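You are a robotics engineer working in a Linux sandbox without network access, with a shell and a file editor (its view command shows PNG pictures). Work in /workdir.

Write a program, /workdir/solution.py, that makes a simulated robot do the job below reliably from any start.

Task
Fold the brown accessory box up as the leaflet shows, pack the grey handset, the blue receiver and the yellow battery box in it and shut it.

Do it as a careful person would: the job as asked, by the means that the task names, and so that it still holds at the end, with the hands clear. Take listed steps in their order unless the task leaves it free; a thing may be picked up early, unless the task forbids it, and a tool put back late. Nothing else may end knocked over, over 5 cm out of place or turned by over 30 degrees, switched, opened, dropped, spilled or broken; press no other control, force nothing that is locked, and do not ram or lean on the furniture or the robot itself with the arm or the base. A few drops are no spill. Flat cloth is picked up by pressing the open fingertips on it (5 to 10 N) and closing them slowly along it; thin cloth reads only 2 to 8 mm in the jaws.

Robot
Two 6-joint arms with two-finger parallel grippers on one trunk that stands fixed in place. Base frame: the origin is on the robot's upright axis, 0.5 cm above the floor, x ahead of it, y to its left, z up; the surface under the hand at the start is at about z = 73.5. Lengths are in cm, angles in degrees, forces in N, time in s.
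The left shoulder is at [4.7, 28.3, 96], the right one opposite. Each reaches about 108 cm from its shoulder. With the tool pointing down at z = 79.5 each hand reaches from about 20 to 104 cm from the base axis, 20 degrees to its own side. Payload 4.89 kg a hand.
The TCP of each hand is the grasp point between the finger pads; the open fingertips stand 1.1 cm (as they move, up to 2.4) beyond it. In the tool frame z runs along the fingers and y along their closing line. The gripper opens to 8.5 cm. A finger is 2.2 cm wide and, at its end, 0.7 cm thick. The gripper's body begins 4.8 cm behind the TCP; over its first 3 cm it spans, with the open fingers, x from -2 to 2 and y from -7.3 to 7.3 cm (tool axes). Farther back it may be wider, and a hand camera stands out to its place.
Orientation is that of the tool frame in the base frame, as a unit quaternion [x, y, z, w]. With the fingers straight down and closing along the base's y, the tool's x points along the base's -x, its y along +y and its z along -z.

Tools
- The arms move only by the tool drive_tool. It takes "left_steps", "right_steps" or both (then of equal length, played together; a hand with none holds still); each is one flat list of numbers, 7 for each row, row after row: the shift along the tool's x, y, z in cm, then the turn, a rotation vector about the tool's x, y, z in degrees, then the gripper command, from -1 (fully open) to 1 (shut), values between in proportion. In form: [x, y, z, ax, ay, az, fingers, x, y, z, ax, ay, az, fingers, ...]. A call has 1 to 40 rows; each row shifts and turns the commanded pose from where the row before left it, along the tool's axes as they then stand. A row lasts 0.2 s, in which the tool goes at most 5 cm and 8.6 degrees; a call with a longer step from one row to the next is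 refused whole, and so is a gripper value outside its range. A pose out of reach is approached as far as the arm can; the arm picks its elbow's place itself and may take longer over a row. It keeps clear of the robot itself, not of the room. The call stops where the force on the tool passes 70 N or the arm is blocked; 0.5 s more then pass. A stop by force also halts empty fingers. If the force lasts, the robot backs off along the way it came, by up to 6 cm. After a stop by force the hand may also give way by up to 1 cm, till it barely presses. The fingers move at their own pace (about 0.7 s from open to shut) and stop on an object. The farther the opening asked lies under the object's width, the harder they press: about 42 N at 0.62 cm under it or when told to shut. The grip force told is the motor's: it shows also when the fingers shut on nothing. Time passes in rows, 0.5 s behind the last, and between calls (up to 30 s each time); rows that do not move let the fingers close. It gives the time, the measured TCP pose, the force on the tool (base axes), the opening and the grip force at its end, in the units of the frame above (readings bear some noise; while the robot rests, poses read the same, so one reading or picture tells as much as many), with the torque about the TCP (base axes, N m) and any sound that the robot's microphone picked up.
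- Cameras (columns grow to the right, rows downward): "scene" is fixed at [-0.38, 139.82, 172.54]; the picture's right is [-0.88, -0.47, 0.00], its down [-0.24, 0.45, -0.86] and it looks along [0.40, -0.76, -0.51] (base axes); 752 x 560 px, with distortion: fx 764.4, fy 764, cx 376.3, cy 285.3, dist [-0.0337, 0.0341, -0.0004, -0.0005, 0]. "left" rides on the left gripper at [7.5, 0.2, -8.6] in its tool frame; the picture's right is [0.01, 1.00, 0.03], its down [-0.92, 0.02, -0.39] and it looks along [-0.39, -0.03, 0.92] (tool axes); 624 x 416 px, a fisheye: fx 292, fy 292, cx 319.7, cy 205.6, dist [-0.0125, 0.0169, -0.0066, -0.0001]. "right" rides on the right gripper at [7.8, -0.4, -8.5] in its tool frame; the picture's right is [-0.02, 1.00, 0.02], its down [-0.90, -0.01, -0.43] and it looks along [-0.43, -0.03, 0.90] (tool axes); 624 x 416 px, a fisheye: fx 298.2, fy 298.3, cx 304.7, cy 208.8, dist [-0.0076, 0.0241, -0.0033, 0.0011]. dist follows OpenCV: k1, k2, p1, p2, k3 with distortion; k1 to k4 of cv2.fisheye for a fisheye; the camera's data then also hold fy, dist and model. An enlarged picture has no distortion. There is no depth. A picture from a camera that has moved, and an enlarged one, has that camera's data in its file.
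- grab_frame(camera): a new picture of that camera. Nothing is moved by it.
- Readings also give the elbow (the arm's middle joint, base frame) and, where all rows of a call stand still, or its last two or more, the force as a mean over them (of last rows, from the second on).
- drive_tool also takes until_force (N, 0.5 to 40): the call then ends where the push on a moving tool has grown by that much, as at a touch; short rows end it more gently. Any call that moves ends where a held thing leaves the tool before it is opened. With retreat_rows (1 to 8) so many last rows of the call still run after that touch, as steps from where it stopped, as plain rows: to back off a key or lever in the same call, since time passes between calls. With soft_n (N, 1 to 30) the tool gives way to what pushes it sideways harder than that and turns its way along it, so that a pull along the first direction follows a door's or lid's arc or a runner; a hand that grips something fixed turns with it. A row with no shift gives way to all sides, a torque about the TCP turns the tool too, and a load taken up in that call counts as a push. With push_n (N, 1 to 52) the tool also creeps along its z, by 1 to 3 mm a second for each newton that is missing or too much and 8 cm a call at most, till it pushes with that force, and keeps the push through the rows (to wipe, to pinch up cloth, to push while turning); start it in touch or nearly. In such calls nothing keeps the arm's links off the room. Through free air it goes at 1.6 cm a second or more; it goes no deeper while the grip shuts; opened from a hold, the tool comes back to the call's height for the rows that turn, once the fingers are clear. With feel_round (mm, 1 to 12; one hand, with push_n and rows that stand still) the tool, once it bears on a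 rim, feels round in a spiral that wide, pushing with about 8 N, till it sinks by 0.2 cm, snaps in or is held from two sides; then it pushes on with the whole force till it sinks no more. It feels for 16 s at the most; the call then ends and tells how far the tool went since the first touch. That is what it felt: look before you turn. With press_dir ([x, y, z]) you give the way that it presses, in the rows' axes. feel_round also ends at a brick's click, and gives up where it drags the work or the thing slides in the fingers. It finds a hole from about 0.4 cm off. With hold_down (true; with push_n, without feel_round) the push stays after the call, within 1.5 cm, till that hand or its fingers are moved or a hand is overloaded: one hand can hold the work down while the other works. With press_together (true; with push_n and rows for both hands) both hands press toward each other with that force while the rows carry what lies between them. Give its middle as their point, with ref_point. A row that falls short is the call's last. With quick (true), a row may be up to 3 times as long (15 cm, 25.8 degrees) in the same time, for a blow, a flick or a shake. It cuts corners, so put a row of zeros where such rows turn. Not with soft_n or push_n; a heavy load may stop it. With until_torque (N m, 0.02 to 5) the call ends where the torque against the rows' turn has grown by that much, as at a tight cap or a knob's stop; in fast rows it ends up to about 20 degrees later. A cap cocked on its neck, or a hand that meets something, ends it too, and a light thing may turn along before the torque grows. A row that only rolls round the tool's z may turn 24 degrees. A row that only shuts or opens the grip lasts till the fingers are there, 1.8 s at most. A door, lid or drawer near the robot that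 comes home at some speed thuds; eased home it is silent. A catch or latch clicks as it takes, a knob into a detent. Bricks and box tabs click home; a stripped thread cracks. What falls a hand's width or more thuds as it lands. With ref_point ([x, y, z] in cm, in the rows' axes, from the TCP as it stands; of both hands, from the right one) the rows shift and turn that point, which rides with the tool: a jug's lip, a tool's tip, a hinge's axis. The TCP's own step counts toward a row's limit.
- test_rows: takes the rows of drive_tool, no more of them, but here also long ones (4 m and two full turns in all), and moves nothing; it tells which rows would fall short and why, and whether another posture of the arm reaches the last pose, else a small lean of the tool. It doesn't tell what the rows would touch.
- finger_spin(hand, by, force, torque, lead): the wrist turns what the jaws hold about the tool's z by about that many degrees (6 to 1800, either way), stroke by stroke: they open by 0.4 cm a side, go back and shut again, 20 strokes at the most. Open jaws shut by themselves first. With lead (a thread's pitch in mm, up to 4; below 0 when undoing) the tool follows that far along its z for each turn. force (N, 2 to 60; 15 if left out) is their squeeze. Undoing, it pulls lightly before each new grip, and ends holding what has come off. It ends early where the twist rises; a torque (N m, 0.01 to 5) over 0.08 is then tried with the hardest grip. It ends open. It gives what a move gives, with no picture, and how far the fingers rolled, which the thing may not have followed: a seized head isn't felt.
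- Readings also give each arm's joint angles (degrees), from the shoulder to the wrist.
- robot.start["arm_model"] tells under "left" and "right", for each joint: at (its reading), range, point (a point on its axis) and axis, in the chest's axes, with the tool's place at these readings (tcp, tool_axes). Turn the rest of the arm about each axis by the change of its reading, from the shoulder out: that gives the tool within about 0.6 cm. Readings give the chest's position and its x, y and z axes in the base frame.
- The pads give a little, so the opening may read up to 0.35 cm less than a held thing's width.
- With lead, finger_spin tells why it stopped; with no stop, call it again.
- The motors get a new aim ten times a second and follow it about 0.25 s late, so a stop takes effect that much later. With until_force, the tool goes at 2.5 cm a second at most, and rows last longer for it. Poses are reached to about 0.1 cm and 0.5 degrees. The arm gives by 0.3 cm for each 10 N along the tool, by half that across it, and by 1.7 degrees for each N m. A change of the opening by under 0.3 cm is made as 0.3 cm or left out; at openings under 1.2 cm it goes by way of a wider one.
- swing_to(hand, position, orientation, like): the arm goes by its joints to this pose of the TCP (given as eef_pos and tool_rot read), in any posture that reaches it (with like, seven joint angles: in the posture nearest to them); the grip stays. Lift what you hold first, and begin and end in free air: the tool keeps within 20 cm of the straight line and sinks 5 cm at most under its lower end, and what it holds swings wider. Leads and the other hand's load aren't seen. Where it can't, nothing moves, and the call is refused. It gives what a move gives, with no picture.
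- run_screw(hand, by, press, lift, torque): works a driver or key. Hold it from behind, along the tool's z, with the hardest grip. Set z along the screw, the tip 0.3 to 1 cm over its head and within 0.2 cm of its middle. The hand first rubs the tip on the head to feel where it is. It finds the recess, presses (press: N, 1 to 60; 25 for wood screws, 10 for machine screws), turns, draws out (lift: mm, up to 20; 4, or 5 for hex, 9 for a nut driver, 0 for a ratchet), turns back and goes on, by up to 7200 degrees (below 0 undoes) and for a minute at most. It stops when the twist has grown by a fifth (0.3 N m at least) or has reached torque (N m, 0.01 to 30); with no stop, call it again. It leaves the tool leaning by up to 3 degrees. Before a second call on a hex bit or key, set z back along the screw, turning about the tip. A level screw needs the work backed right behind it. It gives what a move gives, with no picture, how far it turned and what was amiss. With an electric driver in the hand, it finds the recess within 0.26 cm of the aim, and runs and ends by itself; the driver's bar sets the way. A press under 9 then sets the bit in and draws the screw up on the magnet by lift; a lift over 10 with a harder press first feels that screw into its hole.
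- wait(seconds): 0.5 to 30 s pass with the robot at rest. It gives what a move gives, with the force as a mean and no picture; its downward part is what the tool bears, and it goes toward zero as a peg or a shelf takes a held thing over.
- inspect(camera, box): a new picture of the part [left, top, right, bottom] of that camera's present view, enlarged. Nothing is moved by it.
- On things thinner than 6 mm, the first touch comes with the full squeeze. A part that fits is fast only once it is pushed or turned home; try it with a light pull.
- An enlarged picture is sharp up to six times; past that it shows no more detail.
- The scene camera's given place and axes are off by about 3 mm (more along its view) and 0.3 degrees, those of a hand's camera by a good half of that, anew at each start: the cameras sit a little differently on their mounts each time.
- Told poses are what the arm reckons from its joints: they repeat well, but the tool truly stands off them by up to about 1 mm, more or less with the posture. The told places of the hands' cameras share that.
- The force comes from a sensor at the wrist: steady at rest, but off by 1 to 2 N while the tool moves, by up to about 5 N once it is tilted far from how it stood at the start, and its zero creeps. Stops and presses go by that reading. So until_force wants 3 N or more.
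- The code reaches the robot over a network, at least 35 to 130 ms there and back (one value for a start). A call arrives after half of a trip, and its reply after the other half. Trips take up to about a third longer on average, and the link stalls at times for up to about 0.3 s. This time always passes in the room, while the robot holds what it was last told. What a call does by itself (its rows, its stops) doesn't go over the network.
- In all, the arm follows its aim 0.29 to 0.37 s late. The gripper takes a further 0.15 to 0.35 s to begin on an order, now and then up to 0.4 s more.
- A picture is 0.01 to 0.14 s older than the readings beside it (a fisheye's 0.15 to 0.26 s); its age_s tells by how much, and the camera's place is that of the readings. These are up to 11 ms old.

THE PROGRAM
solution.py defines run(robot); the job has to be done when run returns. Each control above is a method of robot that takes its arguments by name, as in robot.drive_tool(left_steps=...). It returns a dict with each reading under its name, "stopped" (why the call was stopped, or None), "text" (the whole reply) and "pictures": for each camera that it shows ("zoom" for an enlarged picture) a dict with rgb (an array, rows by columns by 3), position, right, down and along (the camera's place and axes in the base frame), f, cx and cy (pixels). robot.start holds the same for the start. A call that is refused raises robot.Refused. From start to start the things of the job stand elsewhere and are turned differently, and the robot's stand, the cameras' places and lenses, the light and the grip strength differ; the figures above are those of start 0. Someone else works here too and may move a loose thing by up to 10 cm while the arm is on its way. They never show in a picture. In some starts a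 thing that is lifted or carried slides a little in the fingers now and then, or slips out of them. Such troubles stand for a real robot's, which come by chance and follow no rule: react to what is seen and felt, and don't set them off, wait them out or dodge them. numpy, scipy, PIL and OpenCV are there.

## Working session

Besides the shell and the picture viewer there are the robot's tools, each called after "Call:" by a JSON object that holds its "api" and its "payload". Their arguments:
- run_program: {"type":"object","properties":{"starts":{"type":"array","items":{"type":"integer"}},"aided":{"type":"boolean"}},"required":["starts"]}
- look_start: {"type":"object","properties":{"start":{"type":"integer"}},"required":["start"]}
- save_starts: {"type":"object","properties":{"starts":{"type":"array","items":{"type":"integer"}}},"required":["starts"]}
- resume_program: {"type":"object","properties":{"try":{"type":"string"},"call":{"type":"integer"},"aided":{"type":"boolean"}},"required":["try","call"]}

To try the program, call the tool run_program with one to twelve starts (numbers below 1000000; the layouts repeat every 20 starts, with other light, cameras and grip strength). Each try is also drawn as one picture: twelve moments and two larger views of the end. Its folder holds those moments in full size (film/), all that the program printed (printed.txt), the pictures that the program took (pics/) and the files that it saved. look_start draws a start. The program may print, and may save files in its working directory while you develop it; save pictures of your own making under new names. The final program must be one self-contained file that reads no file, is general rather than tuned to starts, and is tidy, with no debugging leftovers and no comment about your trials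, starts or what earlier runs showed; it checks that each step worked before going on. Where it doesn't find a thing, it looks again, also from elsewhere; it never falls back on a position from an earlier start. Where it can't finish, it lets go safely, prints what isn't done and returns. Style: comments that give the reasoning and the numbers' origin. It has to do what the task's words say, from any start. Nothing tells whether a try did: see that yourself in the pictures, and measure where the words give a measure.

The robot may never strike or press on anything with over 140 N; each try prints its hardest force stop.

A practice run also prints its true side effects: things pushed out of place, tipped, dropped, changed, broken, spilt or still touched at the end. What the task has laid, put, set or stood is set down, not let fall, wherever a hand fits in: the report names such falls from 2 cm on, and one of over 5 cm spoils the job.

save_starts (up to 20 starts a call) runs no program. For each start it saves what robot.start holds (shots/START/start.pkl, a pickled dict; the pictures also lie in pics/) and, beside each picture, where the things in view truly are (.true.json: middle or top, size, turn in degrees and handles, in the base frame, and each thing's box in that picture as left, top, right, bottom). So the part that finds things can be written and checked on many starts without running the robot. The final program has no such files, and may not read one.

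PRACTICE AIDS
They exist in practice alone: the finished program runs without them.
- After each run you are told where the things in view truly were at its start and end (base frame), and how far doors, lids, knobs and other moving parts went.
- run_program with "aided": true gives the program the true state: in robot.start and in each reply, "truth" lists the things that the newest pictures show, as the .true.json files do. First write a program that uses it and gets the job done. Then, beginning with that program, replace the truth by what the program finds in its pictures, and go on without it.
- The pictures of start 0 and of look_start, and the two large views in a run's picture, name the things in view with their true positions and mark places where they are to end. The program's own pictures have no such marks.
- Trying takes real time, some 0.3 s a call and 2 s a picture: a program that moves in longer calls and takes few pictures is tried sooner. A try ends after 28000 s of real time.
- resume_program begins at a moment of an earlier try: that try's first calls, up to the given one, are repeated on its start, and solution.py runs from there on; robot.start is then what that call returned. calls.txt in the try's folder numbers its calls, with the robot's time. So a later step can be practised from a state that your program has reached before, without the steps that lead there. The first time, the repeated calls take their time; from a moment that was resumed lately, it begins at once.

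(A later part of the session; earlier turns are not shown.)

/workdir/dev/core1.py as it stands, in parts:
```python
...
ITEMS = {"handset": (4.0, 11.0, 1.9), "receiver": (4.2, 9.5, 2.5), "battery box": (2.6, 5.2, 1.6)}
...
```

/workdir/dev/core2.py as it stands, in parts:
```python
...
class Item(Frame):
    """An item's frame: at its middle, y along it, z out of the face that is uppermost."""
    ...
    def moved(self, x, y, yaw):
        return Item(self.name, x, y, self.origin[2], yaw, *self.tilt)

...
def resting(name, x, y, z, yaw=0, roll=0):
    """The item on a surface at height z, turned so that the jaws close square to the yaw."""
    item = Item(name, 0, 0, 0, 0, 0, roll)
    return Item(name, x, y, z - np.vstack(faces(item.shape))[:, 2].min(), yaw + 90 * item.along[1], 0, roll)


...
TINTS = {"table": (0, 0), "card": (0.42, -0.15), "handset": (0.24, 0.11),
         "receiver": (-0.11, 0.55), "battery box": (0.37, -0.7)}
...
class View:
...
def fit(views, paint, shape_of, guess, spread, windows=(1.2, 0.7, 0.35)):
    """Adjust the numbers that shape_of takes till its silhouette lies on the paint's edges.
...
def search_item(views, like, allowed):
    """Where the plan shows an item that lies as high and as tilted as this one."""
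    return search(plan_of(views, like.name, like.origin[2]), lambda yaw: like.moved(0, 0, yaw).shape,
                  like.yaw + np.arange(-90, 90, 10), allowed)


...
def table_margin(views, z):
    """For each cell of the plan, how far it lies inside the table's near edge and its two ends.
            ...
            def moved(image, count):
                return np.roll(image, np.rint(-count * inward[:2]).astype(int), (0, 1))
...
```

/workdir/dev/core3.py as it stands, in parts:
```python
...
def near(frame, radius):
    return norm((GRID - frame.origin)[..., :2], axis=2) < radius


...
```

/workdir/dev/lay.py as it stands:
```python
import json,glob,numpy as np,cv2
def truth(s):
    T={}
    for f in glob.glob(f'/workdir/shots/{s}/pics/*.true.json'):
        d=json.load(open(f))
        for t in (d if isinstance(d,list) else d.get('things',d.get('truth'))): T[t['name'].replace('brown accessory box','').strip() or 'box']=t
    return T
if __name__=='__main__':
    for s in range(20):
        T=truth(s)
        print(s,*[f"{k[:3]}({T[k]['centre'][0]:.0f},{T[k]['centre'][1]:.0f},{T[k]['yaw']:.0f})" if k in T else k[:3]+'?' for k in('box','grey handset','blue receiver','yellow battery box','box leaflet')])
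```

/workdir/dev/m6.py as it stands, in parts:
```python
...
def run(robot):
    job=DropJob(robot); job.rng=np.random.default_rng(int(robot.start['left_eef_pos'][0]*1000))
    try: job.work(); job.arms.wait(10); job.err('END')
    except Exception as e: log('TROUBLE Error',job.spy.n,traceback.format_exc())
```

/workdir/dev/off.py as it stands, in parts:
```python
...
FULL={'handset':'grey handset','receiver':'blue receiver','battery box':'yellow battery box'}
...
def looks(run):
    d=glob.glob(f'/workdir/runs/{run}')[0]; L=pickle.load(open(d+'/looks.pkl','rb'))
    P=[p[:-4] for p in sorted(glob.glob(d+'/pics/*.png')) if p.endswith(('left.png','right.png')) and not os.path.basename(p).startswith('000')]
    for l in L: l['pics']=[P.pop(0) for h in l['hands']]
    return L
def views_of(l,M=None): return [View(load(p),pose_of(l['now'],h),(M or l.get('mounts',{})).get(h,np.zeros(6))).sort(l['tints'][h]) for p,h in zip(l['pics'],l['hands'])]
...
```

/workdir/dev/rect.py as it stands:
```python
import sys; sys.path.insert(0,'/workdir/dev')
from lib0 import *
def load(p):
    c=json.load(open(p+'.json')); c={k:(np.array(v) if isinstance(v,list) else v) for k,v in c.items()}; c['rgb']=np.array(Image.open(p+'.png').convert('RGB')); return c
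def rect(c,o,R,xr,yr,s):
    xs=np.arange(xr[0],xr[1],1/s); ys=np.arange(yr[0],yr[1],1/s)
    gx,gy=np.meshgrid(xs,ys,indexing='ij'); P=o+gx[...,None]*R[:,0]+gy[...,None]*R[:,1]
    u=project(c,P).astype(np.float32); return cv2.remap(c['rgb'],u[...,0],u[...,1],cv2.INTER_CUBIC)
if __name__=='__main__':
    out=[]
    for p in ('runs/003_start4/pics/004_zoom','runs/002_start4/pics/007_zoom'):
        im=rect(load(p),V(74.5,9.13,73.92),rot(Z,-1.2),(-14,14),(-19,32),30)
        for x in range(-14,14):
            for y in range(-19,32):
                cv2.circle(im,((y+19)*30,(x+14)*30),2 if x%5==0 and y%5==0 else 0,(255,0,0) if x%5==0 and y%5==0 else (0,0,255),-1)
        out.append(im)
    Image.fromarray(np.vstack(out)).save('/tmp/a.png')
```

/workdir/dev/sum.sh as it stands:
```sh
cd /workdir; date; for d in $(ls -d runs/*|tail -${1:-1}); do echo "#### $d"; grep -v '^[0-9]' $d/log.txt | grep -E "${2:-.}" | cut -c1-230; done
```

```bash
cd /workdir && cat dev/off.py; cat dev/t11.py; ls runs | tail -40
```

```text
# offline harness
import sys,pickle,time,glob,json,os; sys.path.insert(0,'/workdir/dev')
for f in sorted(glob.glob('/workdir/dev/core?.py')): exec(compile(open(f).read(),f,'exec'))
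from PIL import Image
from lay import truth
np.set_printoptions(precision=2,suppress=True,linewidth=200)
FULL={'handset':'grey handset','receiver':'blue receiver','battery box':'yellow battery box'}
def pose_of(d,h): return Pose(d[h+'_eef_pos'],Rotation.from_quat(d[h+'_tool_rot']).as_matrix(),min(8.5,d[h+'_gripper_width']))
def start_views(s):
    d=pickle.load(open(f'/workdir/shots/{s}/start.pkl','rb')); V=[View(d['pictures'][h],pose_of(d,h),np.zeros(6)) for h in HANDS]
    return [v.sort(v.table_tint(74)) for v in V]
def draw(v,shapes,col=(255,0,0),sc=1,im=None):
    im=cv2.resize(v.picture['rgb'],None,fx=sc,fy=sc,interpolation=cv2.INTER_CUBIC) if im is None else im
    for sh in shapes:
        for f in faces(sh,(.5,)): cv2.polylines(im,[np.rint(((v.pixels(f)+.5)*sc-.5)*16).astype(np.int32)],True,col,1,cv2.LINE_AA,4)
    return im
def classes(v):
    C={'table':(0,110,0),'card':(170,100,40),'handset':(200,200,200),'receiver':(0,0,255),'battery box':(255,255,0)}
    return np.clip(sum(np.nan_to_num(v.share[k])[...,None]*np.array(c) for k,c in C.items()),0,255).astype(np.uint8)
def show(ims,cols,sc=1):
    ims=list(ims)+[np.zeros_like(ims[0])]*(-len(ims)%cols)
    im=np.vstack([np.hstack(ims[i:i+cols]) for i in range(0,len(ims),cols)])
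    Image.fromarray(cv2.resize(im,None,fx=sc,fy=sc,interpolation=cv2.INTER_AREA)).save('/tmp/a.png')
from rect import load
def looks(run):
    d=glob.glob(f'/workdir/runs/{run}')[0]; L=pickle.load(open(d+'/looks.pkl','rb'))
    P=[p[:-4] for p in sorted(glob.glob(d+'/pics/*.png')) if p.endswith(('left.png','right.png')) and not os.path.basename(p).startswith('000')]
    for l in L: l['pics']=[P.pop(0) for h in l['hands']]
    return L
def views_of(l,M=None): return [View(load(p),pose_of(l['now'],h),(M or l.get('mounts',{})).get(h,np.zeros(6))).sort(l['tints'][h]) for p,h in zip(l['pics'],l['hands'])]
def true_box(l):
    T=l['T']; b=T['box']; f=blank_frame(*b['centre'][:2],(b['foot_top_z'][0]+b['centre'][2]-.15)/2,b['yaw']); N={'left':'near','right':'far'} if f.mirror>0 else {'left':'far','right':'near'}
    folds={}
    for k,t in T.items():
        if 'now' in t:
            n={'front wall':'front','wall top':'top','inner wall':'inner','back wall':'back','lid flap':'flap'}.get(k,k).replace('lid wing','wing')
            folds[' '.join(N.get(w,w) for w in n.split())]=t['now']
    return f,folds
def log(*a): print(*a)
from off import *
R={}
for run in sorted(glob.glob('runs/03[368]_*')):
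    L=looks(run[5:]); row=[]
    for name in list(ITEMS)+['card']:
        for k in (0,1):
            ts=[]
            for l in L[:2]:
                v=views_of(l)[k]
                if name=='card': f,_=true_box(l); P=f.world([(x,y,.3) for x in range(-6,7,2) for y in range(-6,25,2)])
                else:
                    t=L[1]['T'][FULL[name]]; w,ln,h=ITEMS[name]; P=Frame(*t['centre'],t['yaw']).world([(x*w,y*ln,h/2) for x in np.linspace(-.35,.35,7) for y in np.linspace(-.4,.4,15)])
                at=v.pixels(P); at=at[sample(v.hidden,at,1)==0]
                if len(at): ts.append(np.column_stack([sample(v.tint[...,i],at) for i in(0,1)])-l['tints'][l['hands'][k]])
            m=np.median(np.vstack(ts),0) if ts else vec(np.nan,np.nan); row.append(m); R.setdefault(name,[]).append(m)
    sc=[l.split(']')[-1].strip() for l in open(run+'/log.txt') if l.startswith('  item')][:3]
    print(run[-11:],row[0],row[1],'tab',*[t for t in L[0]['tints'].values()],sc)
for n,v in R.items(): print(n,np.nanmin(v,0),np.nanmedian(v,0),np.nanmax(v,0))
026_start0
027_start0
028_start0
029_start0
031_start10
031_start20
031_start9
032_start16
032_start23
032_start6
032_start9
033_start1
033_start11
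033_start14
033_start16
033_start17
033_start7
033_start8
033_start9
034_start7
035_start14
036_start11
036_start12
036_start13
036_start14
036_start15
036_start18
036_start19
036_start2
036_start3
036_start5
036_start8
036_start9
037_start15
038_start21
038_start22
038_start24
038_start27
038_start30
038_start36
```

```bash
cd /workdir && sh dev/sum.sh 6 'AGAIN|TROUBLE|END|Error|goal|DROP|DRAW|FOUND' | cut -c1-180 | head -220
```

```text
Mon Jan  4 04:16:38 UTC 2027
#### runs/038_start21
  goal [67.2   6.   74.75] 180 []
  goal [66.85  6.01 74.75] 182.10004886865678 []
  AGAIN ['far side']
== DROP handset [2.5 9.5 0. ]
  AGAIN the handset slipped out of the fingers
== 235 FOUND handset true [ 2.1 10.   1.1] yaw 83 tilt 0 err [0.1 0.  0.3] 0 [-0. 18.]
  AGAIN the handset's place was not free
== 278 FOUND handset true [ 2.  11.4  1.1] yaw 80 tilt 0 err [ 0.1 -0.   0.3] 0 [ -0. -21.]
== DRAW
== 306 FOUND handset true [ 0.8 13.5  1.1] yaw 76 tilt 0 err [ 0.1 -0.   0.3] 0 [ -1. -18.]
== DROP receiver [-4.9 -8.9  0. ]
  AGAIN the receiver slipped out of the fingers
== 356 FOUND receiver true [ -1.9 -15.9   1.1] yaw 84 tilt 180 err [ 0.1 -0.   0.1] -1 [0 0]
== DROP battery box [ -2.3 -11.6   0. ]
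  AGAIN the battery box slipped out of the fingers
== 411 FOUND battery box true [ -2.1 -11.4   0.6] yaw 29 tilt 0 err [-0.  -0.1  0.1] 0 [-10.  -5.]
== DRAW
== 439 FOUND battery box true [ -2.1 -13.7   0.6] yaw 29 tilt 0 err [ 0.  -0.   0.1] -1 [-1. 21.]
  AGAIN the battery box's place was not free
== 470 FOUND battery box true [ -9.6 -19.8   0.6] yaw 45 tilt 0 err [ 0.  -0.   0.2] -1 [0 0]
  AGAIN the handset is no longer where it was
== 515 FOUND handset true [-1.4  3.9  1.1] yaw 90 tilt 0 err [0.  0.  0.4] 0 [  1. -19.]
  AGAIN the handset's place was not free
== 565 FOUND handset true [-7.3 28.8  0.8] yaw 78 tilt 0 err [0.2 0.2 0.5] 1 [  7. -35.]
== DRAW
== 593 FOUND handset true [-7.9 30.3  0.8] yaw 74 tilt 0 err [0.2 0.3 0.1] 1 [-0. 29.]
== DRAW
== 621 FOUND handset true [-9.7 32.1  0.8] yaw 75 tilt 0 err [-0.  -0.1  0.3] 1 [ -2. -38.]
== DRAW
== 648 FOUND handset true [-10.9  34.3   0.8] yaw 60 tilt 0 err [0.  0.  0.5] 3 [ -5. -39.]
== DRAW
== 676 FOUND handset true [-12.4  35.8   0.8] yaw 72 tilt 0 err [1.5 1.5 0.5] -9 [ -5. -39.]
TROUBLE the handset is nowhere to be seen on the table
== 680 1056s END at [73.5 29.2] -179.0 err [ 0.01 -0.14  0.13] -0.3 LS89 RS89 LF90 RF90 LB69 RB76 FW89 WT84 IW95 LW89 RW92 FL42
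#### runs/038_start22
  goal [66.5 -4.  73.4] 0 ['receiver']
  goal [66.79 -3.15 73.4 ] -1.8970085066325002 []
== DROP handset [-10.9   3.5   0. ]
  AGAIN the handset slipped out of the fingers
== 233 FOUND handset true [-12.8   1.    0.9] yaw -4 tilt 0 err [0.2 0.  0. ] 1 [ 1. 44.]
== DRAW
== 261 FOUND handset true [-15.    1.4   0.9] yaw 8 tilt 0 err [ 0.1 -0.3 -0.2] 0 [ 7. -1.]
== DROP receiver [-11.5  -5.6   0. ]
  AGAIN the receiver slipped out of the fingers
== 308 FOUND receiver true [-14.7  -5.1   1.2] yaw -81 tilt 0 err [-0.1 -0.1  0.1] 0 [0 0]
== DROP battery box [-3.2  8.4  0. ]
  AGAIN the battery box slipped out of the fingers
== 363 FOUND battery box true [-1.8  8.3  1.5] yaw 88 tilt 90 err [-0.   0.3  0.6] 88 [-28.  87.]
== DRAW
== 392 FOUND battery box true [-0.4  9.7  1.5] yaw -85 tilt 90 err [-1.4 -1.1  0.6] 81 [-28.  87.]
TROUBLE Error 392 Traceback (most recent call last):
    try: job.work(); job.arms.wait(10); job.err('END')
IndexError: index 57 is out of bounds for axis 0 with size 52
#### runs/038_start24
  goal [68.6  -4.   74.67] 0 ['handset']
  goal [68.78 -3.24 74.67] -1.7707125267841934 []
== DROP handset [-5.4 -1.   0. ]
  AGAIN the handset slipped out of the fingers
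== 236 FOUND handset true [-4.1 -1.4  1.1] yaw -27 tilt 0 err [-0.2 -0.2  0.3] 0 [ 0. 18.]
== DROP receiver [-2.1 -9.3  0. ]
  AGAIN the receiver slipped out of the fingers
== 295 FOUND receiver true [ -1.4 -11.1   2. ] yaw -13 tilt 90 err [-0.   0.1 -0.1] -90 [  1. -93.]
== 333 FOUND receiver true [ 12.3 -30.5   1.1] yaw -88 tilt 180 err [0.1 0.  0.1] 0 [ 0. 11.]
== DROP battery box [9.6 2.5 0. ]
  AGAIN the battery box slipped out of the fingers
== 392 FOUND battery box true [10.7  2.8  1.2] yaw 1 tilt 90 err [-0.  -0.  -0.1] 2 [ 0. 94.]
  AGAIN the fingers met something on the way round the battery box
== 421 FOUND battery box true [10.8  2.8  1.2] yaw 1 tilt 90 err [-0.  -0.1 -0. ] 2 [ 4. 92.]
== DRAW
== 440 FOUND battery box true [10.8  2.8  1.2] yaw 1 tilt 90 err [ 1.1 -0.1 -0.4] -1 [0 0]
== DROP handset [-4.  -4.8  0. ]
  AGAIN the handset slipped out of the fingers
== 543 FOUND handset true [-4.1 -4.7  5.2] yaw 70 tilt 2 err [-0.  -0.   0.1] -1 [  1. -14.]
== DROP receiver [ -6.7 -10.7   0. ]
  AGAIN the receiver slipped out of the fingers
== 602 FOUND receiver true [ -5.7 -16.6   1.1] yaw -80 tilt 0 err [-0. -0.  0.] 0 [ 1. 13.]
== DROP battery box [  1.7 -10.3   0. ]
  AGAIN the battery box slipped out of the fingers
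== 661 FOUND battery box true [  3.5 -11.5   2.5] yaw 32 tilt 90 err [-0.4  1.5  1.2] -17 [-13.  -0.]
  AGAIN the fingers did not get hold of the battery box
== 695 FOUND battery box true [  3.5 -11.5   2.5] yaw 32 tilt 90 err [-0.3  1.4  1.3] -23 [ 0. -6.]
  AGAIN the fingers did not get hold of the battery box
== 729 FOUND battery box true [  3.5 -11.5   2.5] yaw 32 tilt 90 err [-0.3  1.4  1.4] -21 [1. 0.]
  AGAIN the battery box is no longer where it was
== 756 FOUND battery box true [  3.5 -11.5   2.5] yaw 32 tilt 90 err [-0.3  1.4  1. ] -20 [-24.   3.]
== DRAW
== 776 FOUND battery box true [  3.  -12.5   0.7] yaw 39 tilt 0 err [-0.   0.1  0.1] -2 [0 0]
== 853 1291s END at [68.3 -3.5] -1.0 err [-0.05  0.04  0.09] 0.5 LS89 RS89 LF90 RF90 LB89 RB89 FW89 WT87 IW92 BW87 LID91 LW90 RW92 FL88
#### runs/038_start27
  goal [63.   -4.   73.41] 0 ['battery box']
  goal [63.05 -4.49 73.41] 0.6769061654602635 []
== DROP handset [ 5.4 -5.3  0. ]
  AGAIN the handset slipped out of the fingers
== 231 FOUND handset true [ 5.5 -5.2  5.2] yaw -77 tilt 2 err [-0. -0.  0.] 0 [-0. -5.]
  AGAIN the receiver is no longer where it was
== 268 FOUND receiver true [ 19.4 -30.    1.2] yaw 33 tilt 0 err [ 0.1 -0.1  0.1] 0 [0 0]
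== DROP receiver [-0.4 -4.7  0. ]
  AGAIN the receiver slipped out of the fingers
== 305 FOUND receiver true [-0.6 -4.7  1.5] yaw -89 tilt 0 err [ 0.  -0.3  0.1] 0 [-1. -7.]
== DRAW
== 333 FOUND receiver true [-0.6 -2.4  1.5] yaw -89 tilt 0 err [0.  0.  0.3] 0 [-1. 16.]
== DROP battery box [-9.3  3.8  0. ]
  AGAIN the battery box slipped out of the fingers
== 391 FOUND battery box true [-10.6   5.3   1.2] yaw 1 tilt 90 err [ 0.1 -0.1  0.1] -6 [ 7. 89.]
== DRAW
== 419 FOUND battery box true [-10.5   5.2   1.2] yaw -4 tilt 90 err [-0.  -0.1  0. ] 0 [-1. 91.]
== DRAW
== 448 FOUND battery box true [-10.7   5.    1.2] yaw -5 tilt 90 err [ 0.1 -0.   0.2] -2 [  8. -87.]
== DRAW
== 475 FOUND battery box true [-10.8   5.    1.2] yaw -4 tilt 90 err [ 0.  -0.1  0.1] -1 [ 8. 91.]
== DRAW
== 502 FOUND battery box true [-9.9  4.8  1.2] yaw 2 tilt 90 err [ 0.  -0.   0.1] -4 [ 8. 92.]
== DRAW
== 521 FOUND battery box true [-11.2   4.8   0.7] yaw -1 tilt 180 err [ 0.1 -0.1  0.1] 1 [0 0]
== DROP handset [-10.5   2.2   0. ]
  AGAIN the handset slipped out of the fingers
== 624 FOUND handset true [ 12.9 -29.5   0.9] yaw 89 tilt 0 err [-26.7  28.3   0.1] -77 [3. 2.]
== DROP receiver [ -6.6 -10.9   0. ]
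  AGAIN the receiver slipped out of the fingers
== 679 FOUND receiver true [ -2.  -34.4   1.2] yaw 89 tilt 0 err [-6.  23.5 -0. ] -3 [-1.  8.]
== DRAW
== 707 FOUND receiver true [ -2.  -34.4   1.2] yaw 89 tilt 0 err [-6.3 21.3  0.1] -11 [ -1. -12.]
== DROP battery box [-3.7 -8.4  0. ]
  AGAIN the battery box slipped out of the fingers
== 766 FOUND battery box true [-4.6 -9.6  2.5] yaw 3 tilt 90 err [0.2 0.6 0.2] -11 [-27.   1.]
== DRAW
== 795 FOUND battery box true [ -4.3 -13.1   0.7] yaw 3 tilt 0 err [0.1 0.1 0. ] 1 [-0. -3.]
== 872 1278s END at [62.6 -5. ] 0.0 err [ 0.02 -0.03  0.09] 0.4 LS89 RS89 LF90 RF90 LB89 RB89 FW89 WT88 IW91 BW87 LID91 LW90 RW90 FL88
#### runs/038_start30
  goal [63.   -4.   74.38] 8 ['handset']
  goal [63.   -4.   74.38] 8 []
  goal [63.   -4.   74.38] 8 []
  goal [63.   -4.   74.38] 8 []
TROUBLE the blank could not be slid to where there is room to fold it
== 86 140s END at [62.7 -3.3] 10.0 err [-0.11 -0.05  0.06] -0.1 
#### runs/038_start36
  goal [63.    0.   73.69] 0 []
  goal [63.6   0.55 73.69] -0.32700546745270787 []
== DROP handset [-9.8  5.8  0. ]
  AGAIN the handset slipped out of the fingers
== 222 FOUND handset true [-11.2   5.1   3.7] yaw -65 tilt 32 err [-0.  -0.   0.1] 9 [ 29. -21.]
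== DRAW
== 250 FOUND handset true [-11.2   5.    3.7] yaw -65 tilt 32 err [-0.   0.   0.1] 9 [ 28. -22.]
== DROP receiver [  4.5 -10.9   0. ]
  AGAIN the receiver slipped out of the fingers
== 309 FOUND receiver true [  3.9 -13.    1.9] yaw 56 tilt 90 err [-0.1  0.1  0.2] 28 [-0. 88.]
== 335 FOUND receiver true [ 12.4 -28.8   2.2] yaw 90 tilt 135 err [-0.  -0.8 -1. ] -1 [0 0]
  AGAIN the receiver is no longer where it was
== 354 FOUND receiver true [  4.2 -30.3   1. ] yaw 89 tilt 180 err [0.  0.1 0.2] 0 [0 0]
== DROP battery box [-1.3 -7.   0. ]
  AGAIN the battery box slipped out of the fingers
== 409 FOUND battery box true [-1.3 -6.7  4.3] yaw 0 tilt 52 err [-0.  -0.2 -0.2] 8 [-38. -31.]
== DRAW
== 439 FOUND battery box true [-1.2 -6.2  2.8] yaw 0 tilt 69 err [-0.1  0.8  1.3] 7 [-38. -31.]
TROUBLE the battery box is nowhere to be seen on the table
== 443 673s END at [63.5 -1.2] 1.0 err [-0.09  0.12  0.22] -0.2 LS89 RS89 LF90 RF90 LB86 RB85 FW89 WT86 IW94 LW88 RW92 FL48
```

```bash
cd /workdir && rm -f /tmp/a.png; python3 dev/tb.py '038*' 21:235 21:565 22:233 24:236 2>&1 | tail -3
```

```text
(no output)
```

View /tmp/a.png

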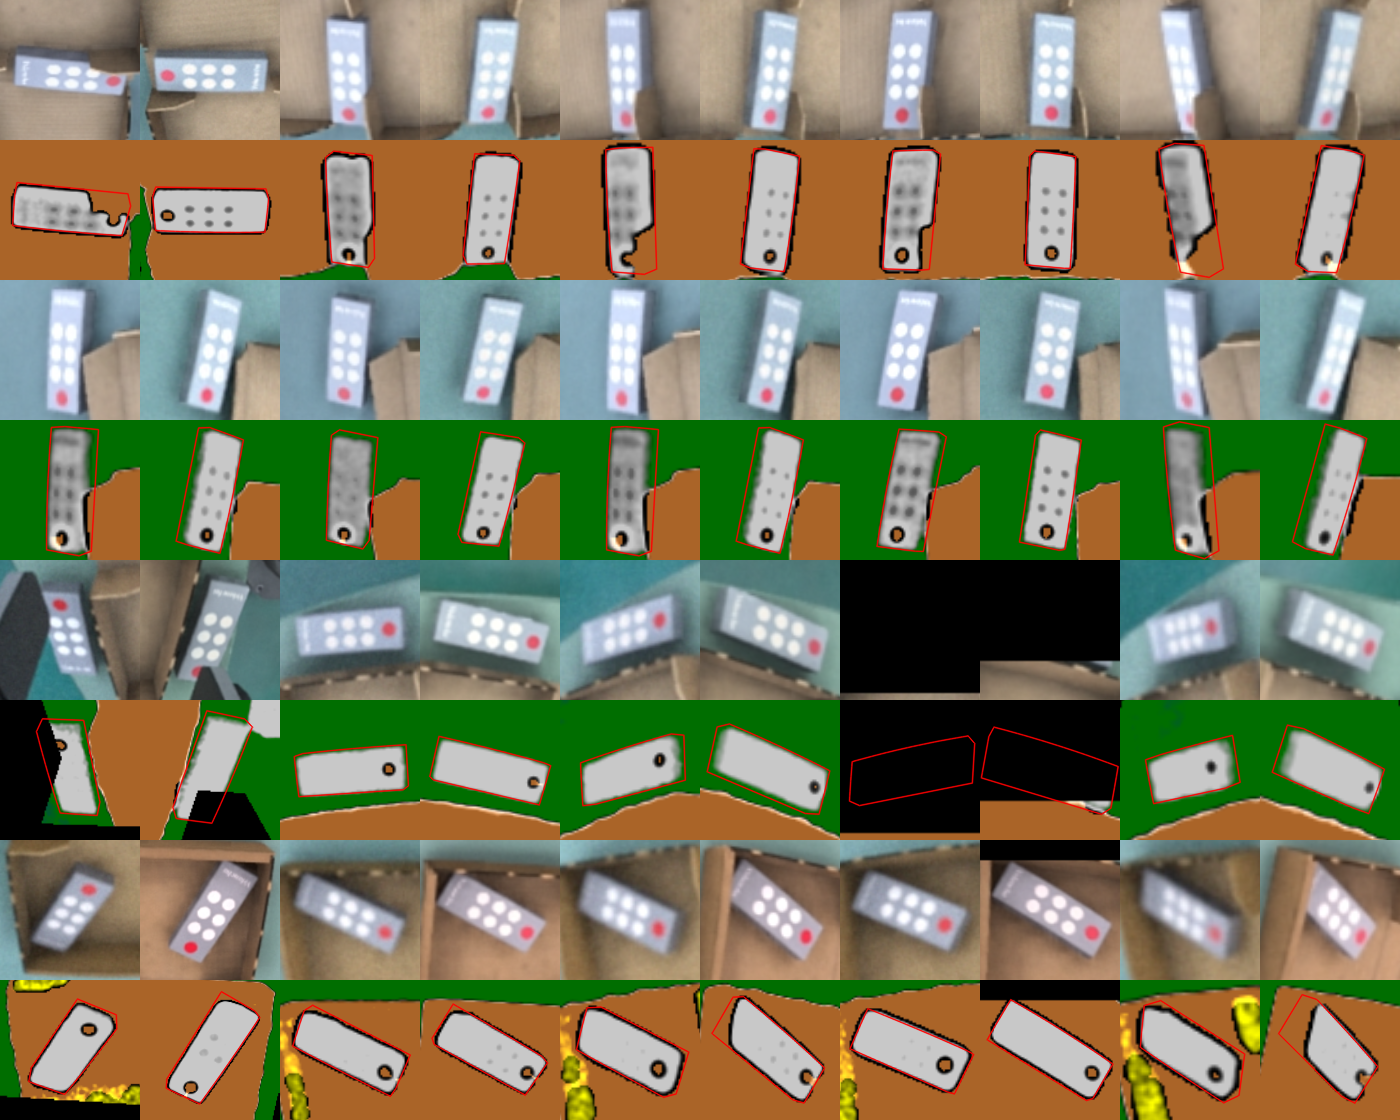

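```bash
cd /workdir && cat > dev/t12.py <<'EOF'
from off import *
from multiprocessing import Pool
def one(run):
    L=looks(run[5:]); out=[]
    t=L[1]['T'][FULL['handset']]; it=Item('handset',*t['centre'],t['yaw']); w,ln,h=ITEMS['handset']; z=t['centre'][2]-h/2
    for T in ((0.24,0.11),(0.2,0.06),(0.17,0.05),(0.14,0.04),(0.11,0.03)):
        TINTS['handset']=T
        V=sum([views_of(l) for l in L[:2]],[]); like=resting('handset',0,0,z)
        *place,score=search_item(V,like,table_margin(V,z)>0)
        *_,second=search_item(V,like,(table_margin(V,z)>0)&~near(it,6))
        p,match=fit(V,'handset',lambda p:like.moved(*p).shape,place,(1,1,8))
        out.append(f"{score:.2f}/{second:.2f} m{match:.2f} e{norm(p[:2]-it.origin[:2]):.2f}")
    return run[-11:]+'  '+' | '.join(out)
with Pool(8) as P: print('\n'.join(P.map(one,sorted(glob.glob('runs/03[368]_*')))))
EOF
nproc; time python3 dev/t12.py
```

```text
2
/033_start1  0.85/0.56 m0.32 e0.33 | 0.84/0.57 m0.52 e0.29 | 0.83/0.57 m0.71 e0.17 | 0.81/0.57 m0.81 e0.15 | 0.75/0.57 m0.85 e0.20
033_start11  0.77/0.51 m0.43 e1.03 | 0.84/0.61 m0.50 e0.82 | 0.83/0.61 m0.64 e0.73 | 0.82/0.59 m0.66 e0.62 | 0.77/0.54 m0.67 e0.54
033_start14  0.91/0.55 m0.96 e0.15 | 0.91/0.55 m0.83 e0.15 | 0.91/0.55 m0.80 e0.15 | 0.90/0.56 m0.71 e0.15 | 0.87/0.55 m0.54 e0.26
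033_start16  0.81/0.39 m0.75 e0.15 | 0.84/0.40 m0.72 e0.10 | 0.84/0.40 m0.74 e0.10 | 0.83/0.40 m0.71 e0.11 | 0.82/0.39 m0.65 e0.16
033_start17  0.88/0.55 m0.69 e0.20 | 0.88/0.55 m0.75 e0.20 | 0.88/0.55 m0.74 e0.19 | 0.87/0.55 m0.75 e0.18 | 0.86/0.53 m0.70 e0.17
/033_start7  0.71/0.50 m0.42 e0.35 | 0.83/0.52 m0.57 e0.03 | 0.84/0.53 m0.76 e0.12 | 0.83/0.53 m0.78 e0.12 | 0.81/0.54 m0.78 e0.12
/033_start8  0.81/0.59 m0.66 e0.44 | 0.79/0.58 m0.63 e0.53 | 0.78/0.57 m0.56 e0.60 | 0.77/0.57 m0.63 e0.68 | 0.75/0.56 m0.59 e0.77
/033_start9  0.72/0.48 m0.52 e0.76 | 0.81/0.58 m0.60 e0.22 | 0.82/0.59 m0.65 e0.18 | 0.82/0.58 m0.67 e0.13 | 0.80/0.55 m0.70 e0.17
036_start11  0.77/0.51 m0.42 e1.02 | 0.83/0.62 m0.53 e0.77 | 0.83/0.61 m0.57 e0.69 | 0.81/0.59 m0.61 e0.60 | 0.76/0.54 m0.69 e0.52
036_start12  0.84/0.41 m0.91 e0.15 | 0.78/0.32 m0.83 e0.19 | 0.70/0.27 m0.79 e0.20 | 0.59/0.24 m0.68 e0.24 | 0.44/0.24 m0.54 e0.31
036_start13  0.85/0.59 m0.80 e0.15 | 0.83/0.59 m0.85 e0.13 | 0.82/0.59 m0.86 e0.12 | 0.80/0.59 m0.83 e0.10 | 0.77/0.57 m0.74 e0.04
036_start14  0.92/0.55 m0.87 e0.17 | 0.91/0.55 m0.78 e0.16 | 0.91/0.56 m0.70 e0.13 | 0.90/0.56 m0.68 e0.14 | 0.87/0.55 m0.58 e0.25
036_start15  0.88/0.58 m0.89 e0.32 | 0.88/0.59 m0.93 e0.35 | 0.88/0.59 m0.84 e0.39 | 0.88/0.59 m0.83 e0.39 | 0.86/0.60 m0.75 e0.39
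036_start18  0.86/0.57 m0.62 e0.49 | 0.82/0.58 m0.59 e0.37 | 0.77/0.56 m0.59 e0.32 | 0.71/0.48 m0.56 e0.22 | 0.60/0.40 m0.49 e0.14
036_start19  0.85/0.58 m0.58 e0.22 | 0.85/0.59 m0.69 e0.09 | 0.84/0.59 m0.82 e0.05 | 0.82/0.59 m0.89 e0.15 | 0.79/0.59 m0.91 e0.17
/036_start2  0.80/0.53 m0.56 e0.22 | 0.81/0.54 m0.60 e0.30 | 0.80/0.55 m0.52 e0.28 | 0.80/0.55 m0.52 e0.29 | 0.78/0.55 m0.51 e0.71
/036_start3  0.87/0.58 m0.79 e0.32 | 0.85/0.60 m0.83 e0.32 | 0.84/0.60 m0.81 e0.33 | 0.83/0.60 m0.80 e0.34 | 0.81/0.61 m0.76 e0.36
/036_start5  0.77/0.49 m0.33 e0.30 | 0.85/0.55 m0.50 e0.26 | 0.86/0.56 m0.63 e0.29 | 0.85/0.57 m0.78 e0.37 | 0.83/0.57 m0.80 e0.37
/036_start8  0.81/0.60 m0.64 e0.43 | 0.79/0.59 m0.62 e0.51 | 0.78/0.58 m0.55 e0.58 | 0.77/0.58 m0.62 e0.65 | 0.75/0.57 m0.57 e0.73
/036_start9  0.72/0.48 m0.44 e0.54 | 0.81/0.58 m0.56 e0.21 | 0.82/0.59 m0.66 e0.19 | 0.82/0.57 m0.63 e0.16 | 0.79/0.54 m0.68 e0.16
038_start21  0.63/0.48 m0.23 e0.12 | 0.78/0.54 m0.48 e0.10 | 0.79/0.54 m0.53 e0.06 | 0.78/0.54 m0.56 e0.17 | 0.74/0.54 m0.66 e0.27
038_start22  0.83/0.54 m0.43 e0.60 | 0.85/0.57 m0.65 e0.26 | 0.86/0.57 m0.80 e0.23 | 0.86/0.57 m0.88 e0.20 | 0.85/0.57 m0.89 e0.22
038_start24  0.85/0.46 m0.69 e0.11 | 0.87/0.50 m0.77 e0.15 | 0.88/0.49 m0.89 e0.20 | 0.87/0.45 m0.93 e0.27 | 0.86/0.39 m0.77 e0.31
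038_start27  0.87/0.52 m0.83 e0.21 | 0.84/0.53 m0.84 e0.23 | 0.82/0.54 m0.80 e0.25 | 0.79/0.54 m0.80 e0.28 | 0.75/0.54 m0.73 e0.32
038_start30  0.87/0.53 m0.54 e0.30 | 0.89/0.54 m0.69 e0.20 | 0.89/0.54 m0.85 e0.17 | 0.88/0.54 m0.90 e0.13 | 0.86/0.54 m0.89 e0.09
038_start36  0.87/0.42 m0.89 e0.16 | 0.88/0.47 m0.94 e0.17 | 0.87/0.44 m0.94 e0.20 | 0.86/0.40 m0.92 e0.21 | 0.83/0.37 m0.84 e0.16
real	0m49.211s
user	1m34.318s
sys	0m2.266s
```

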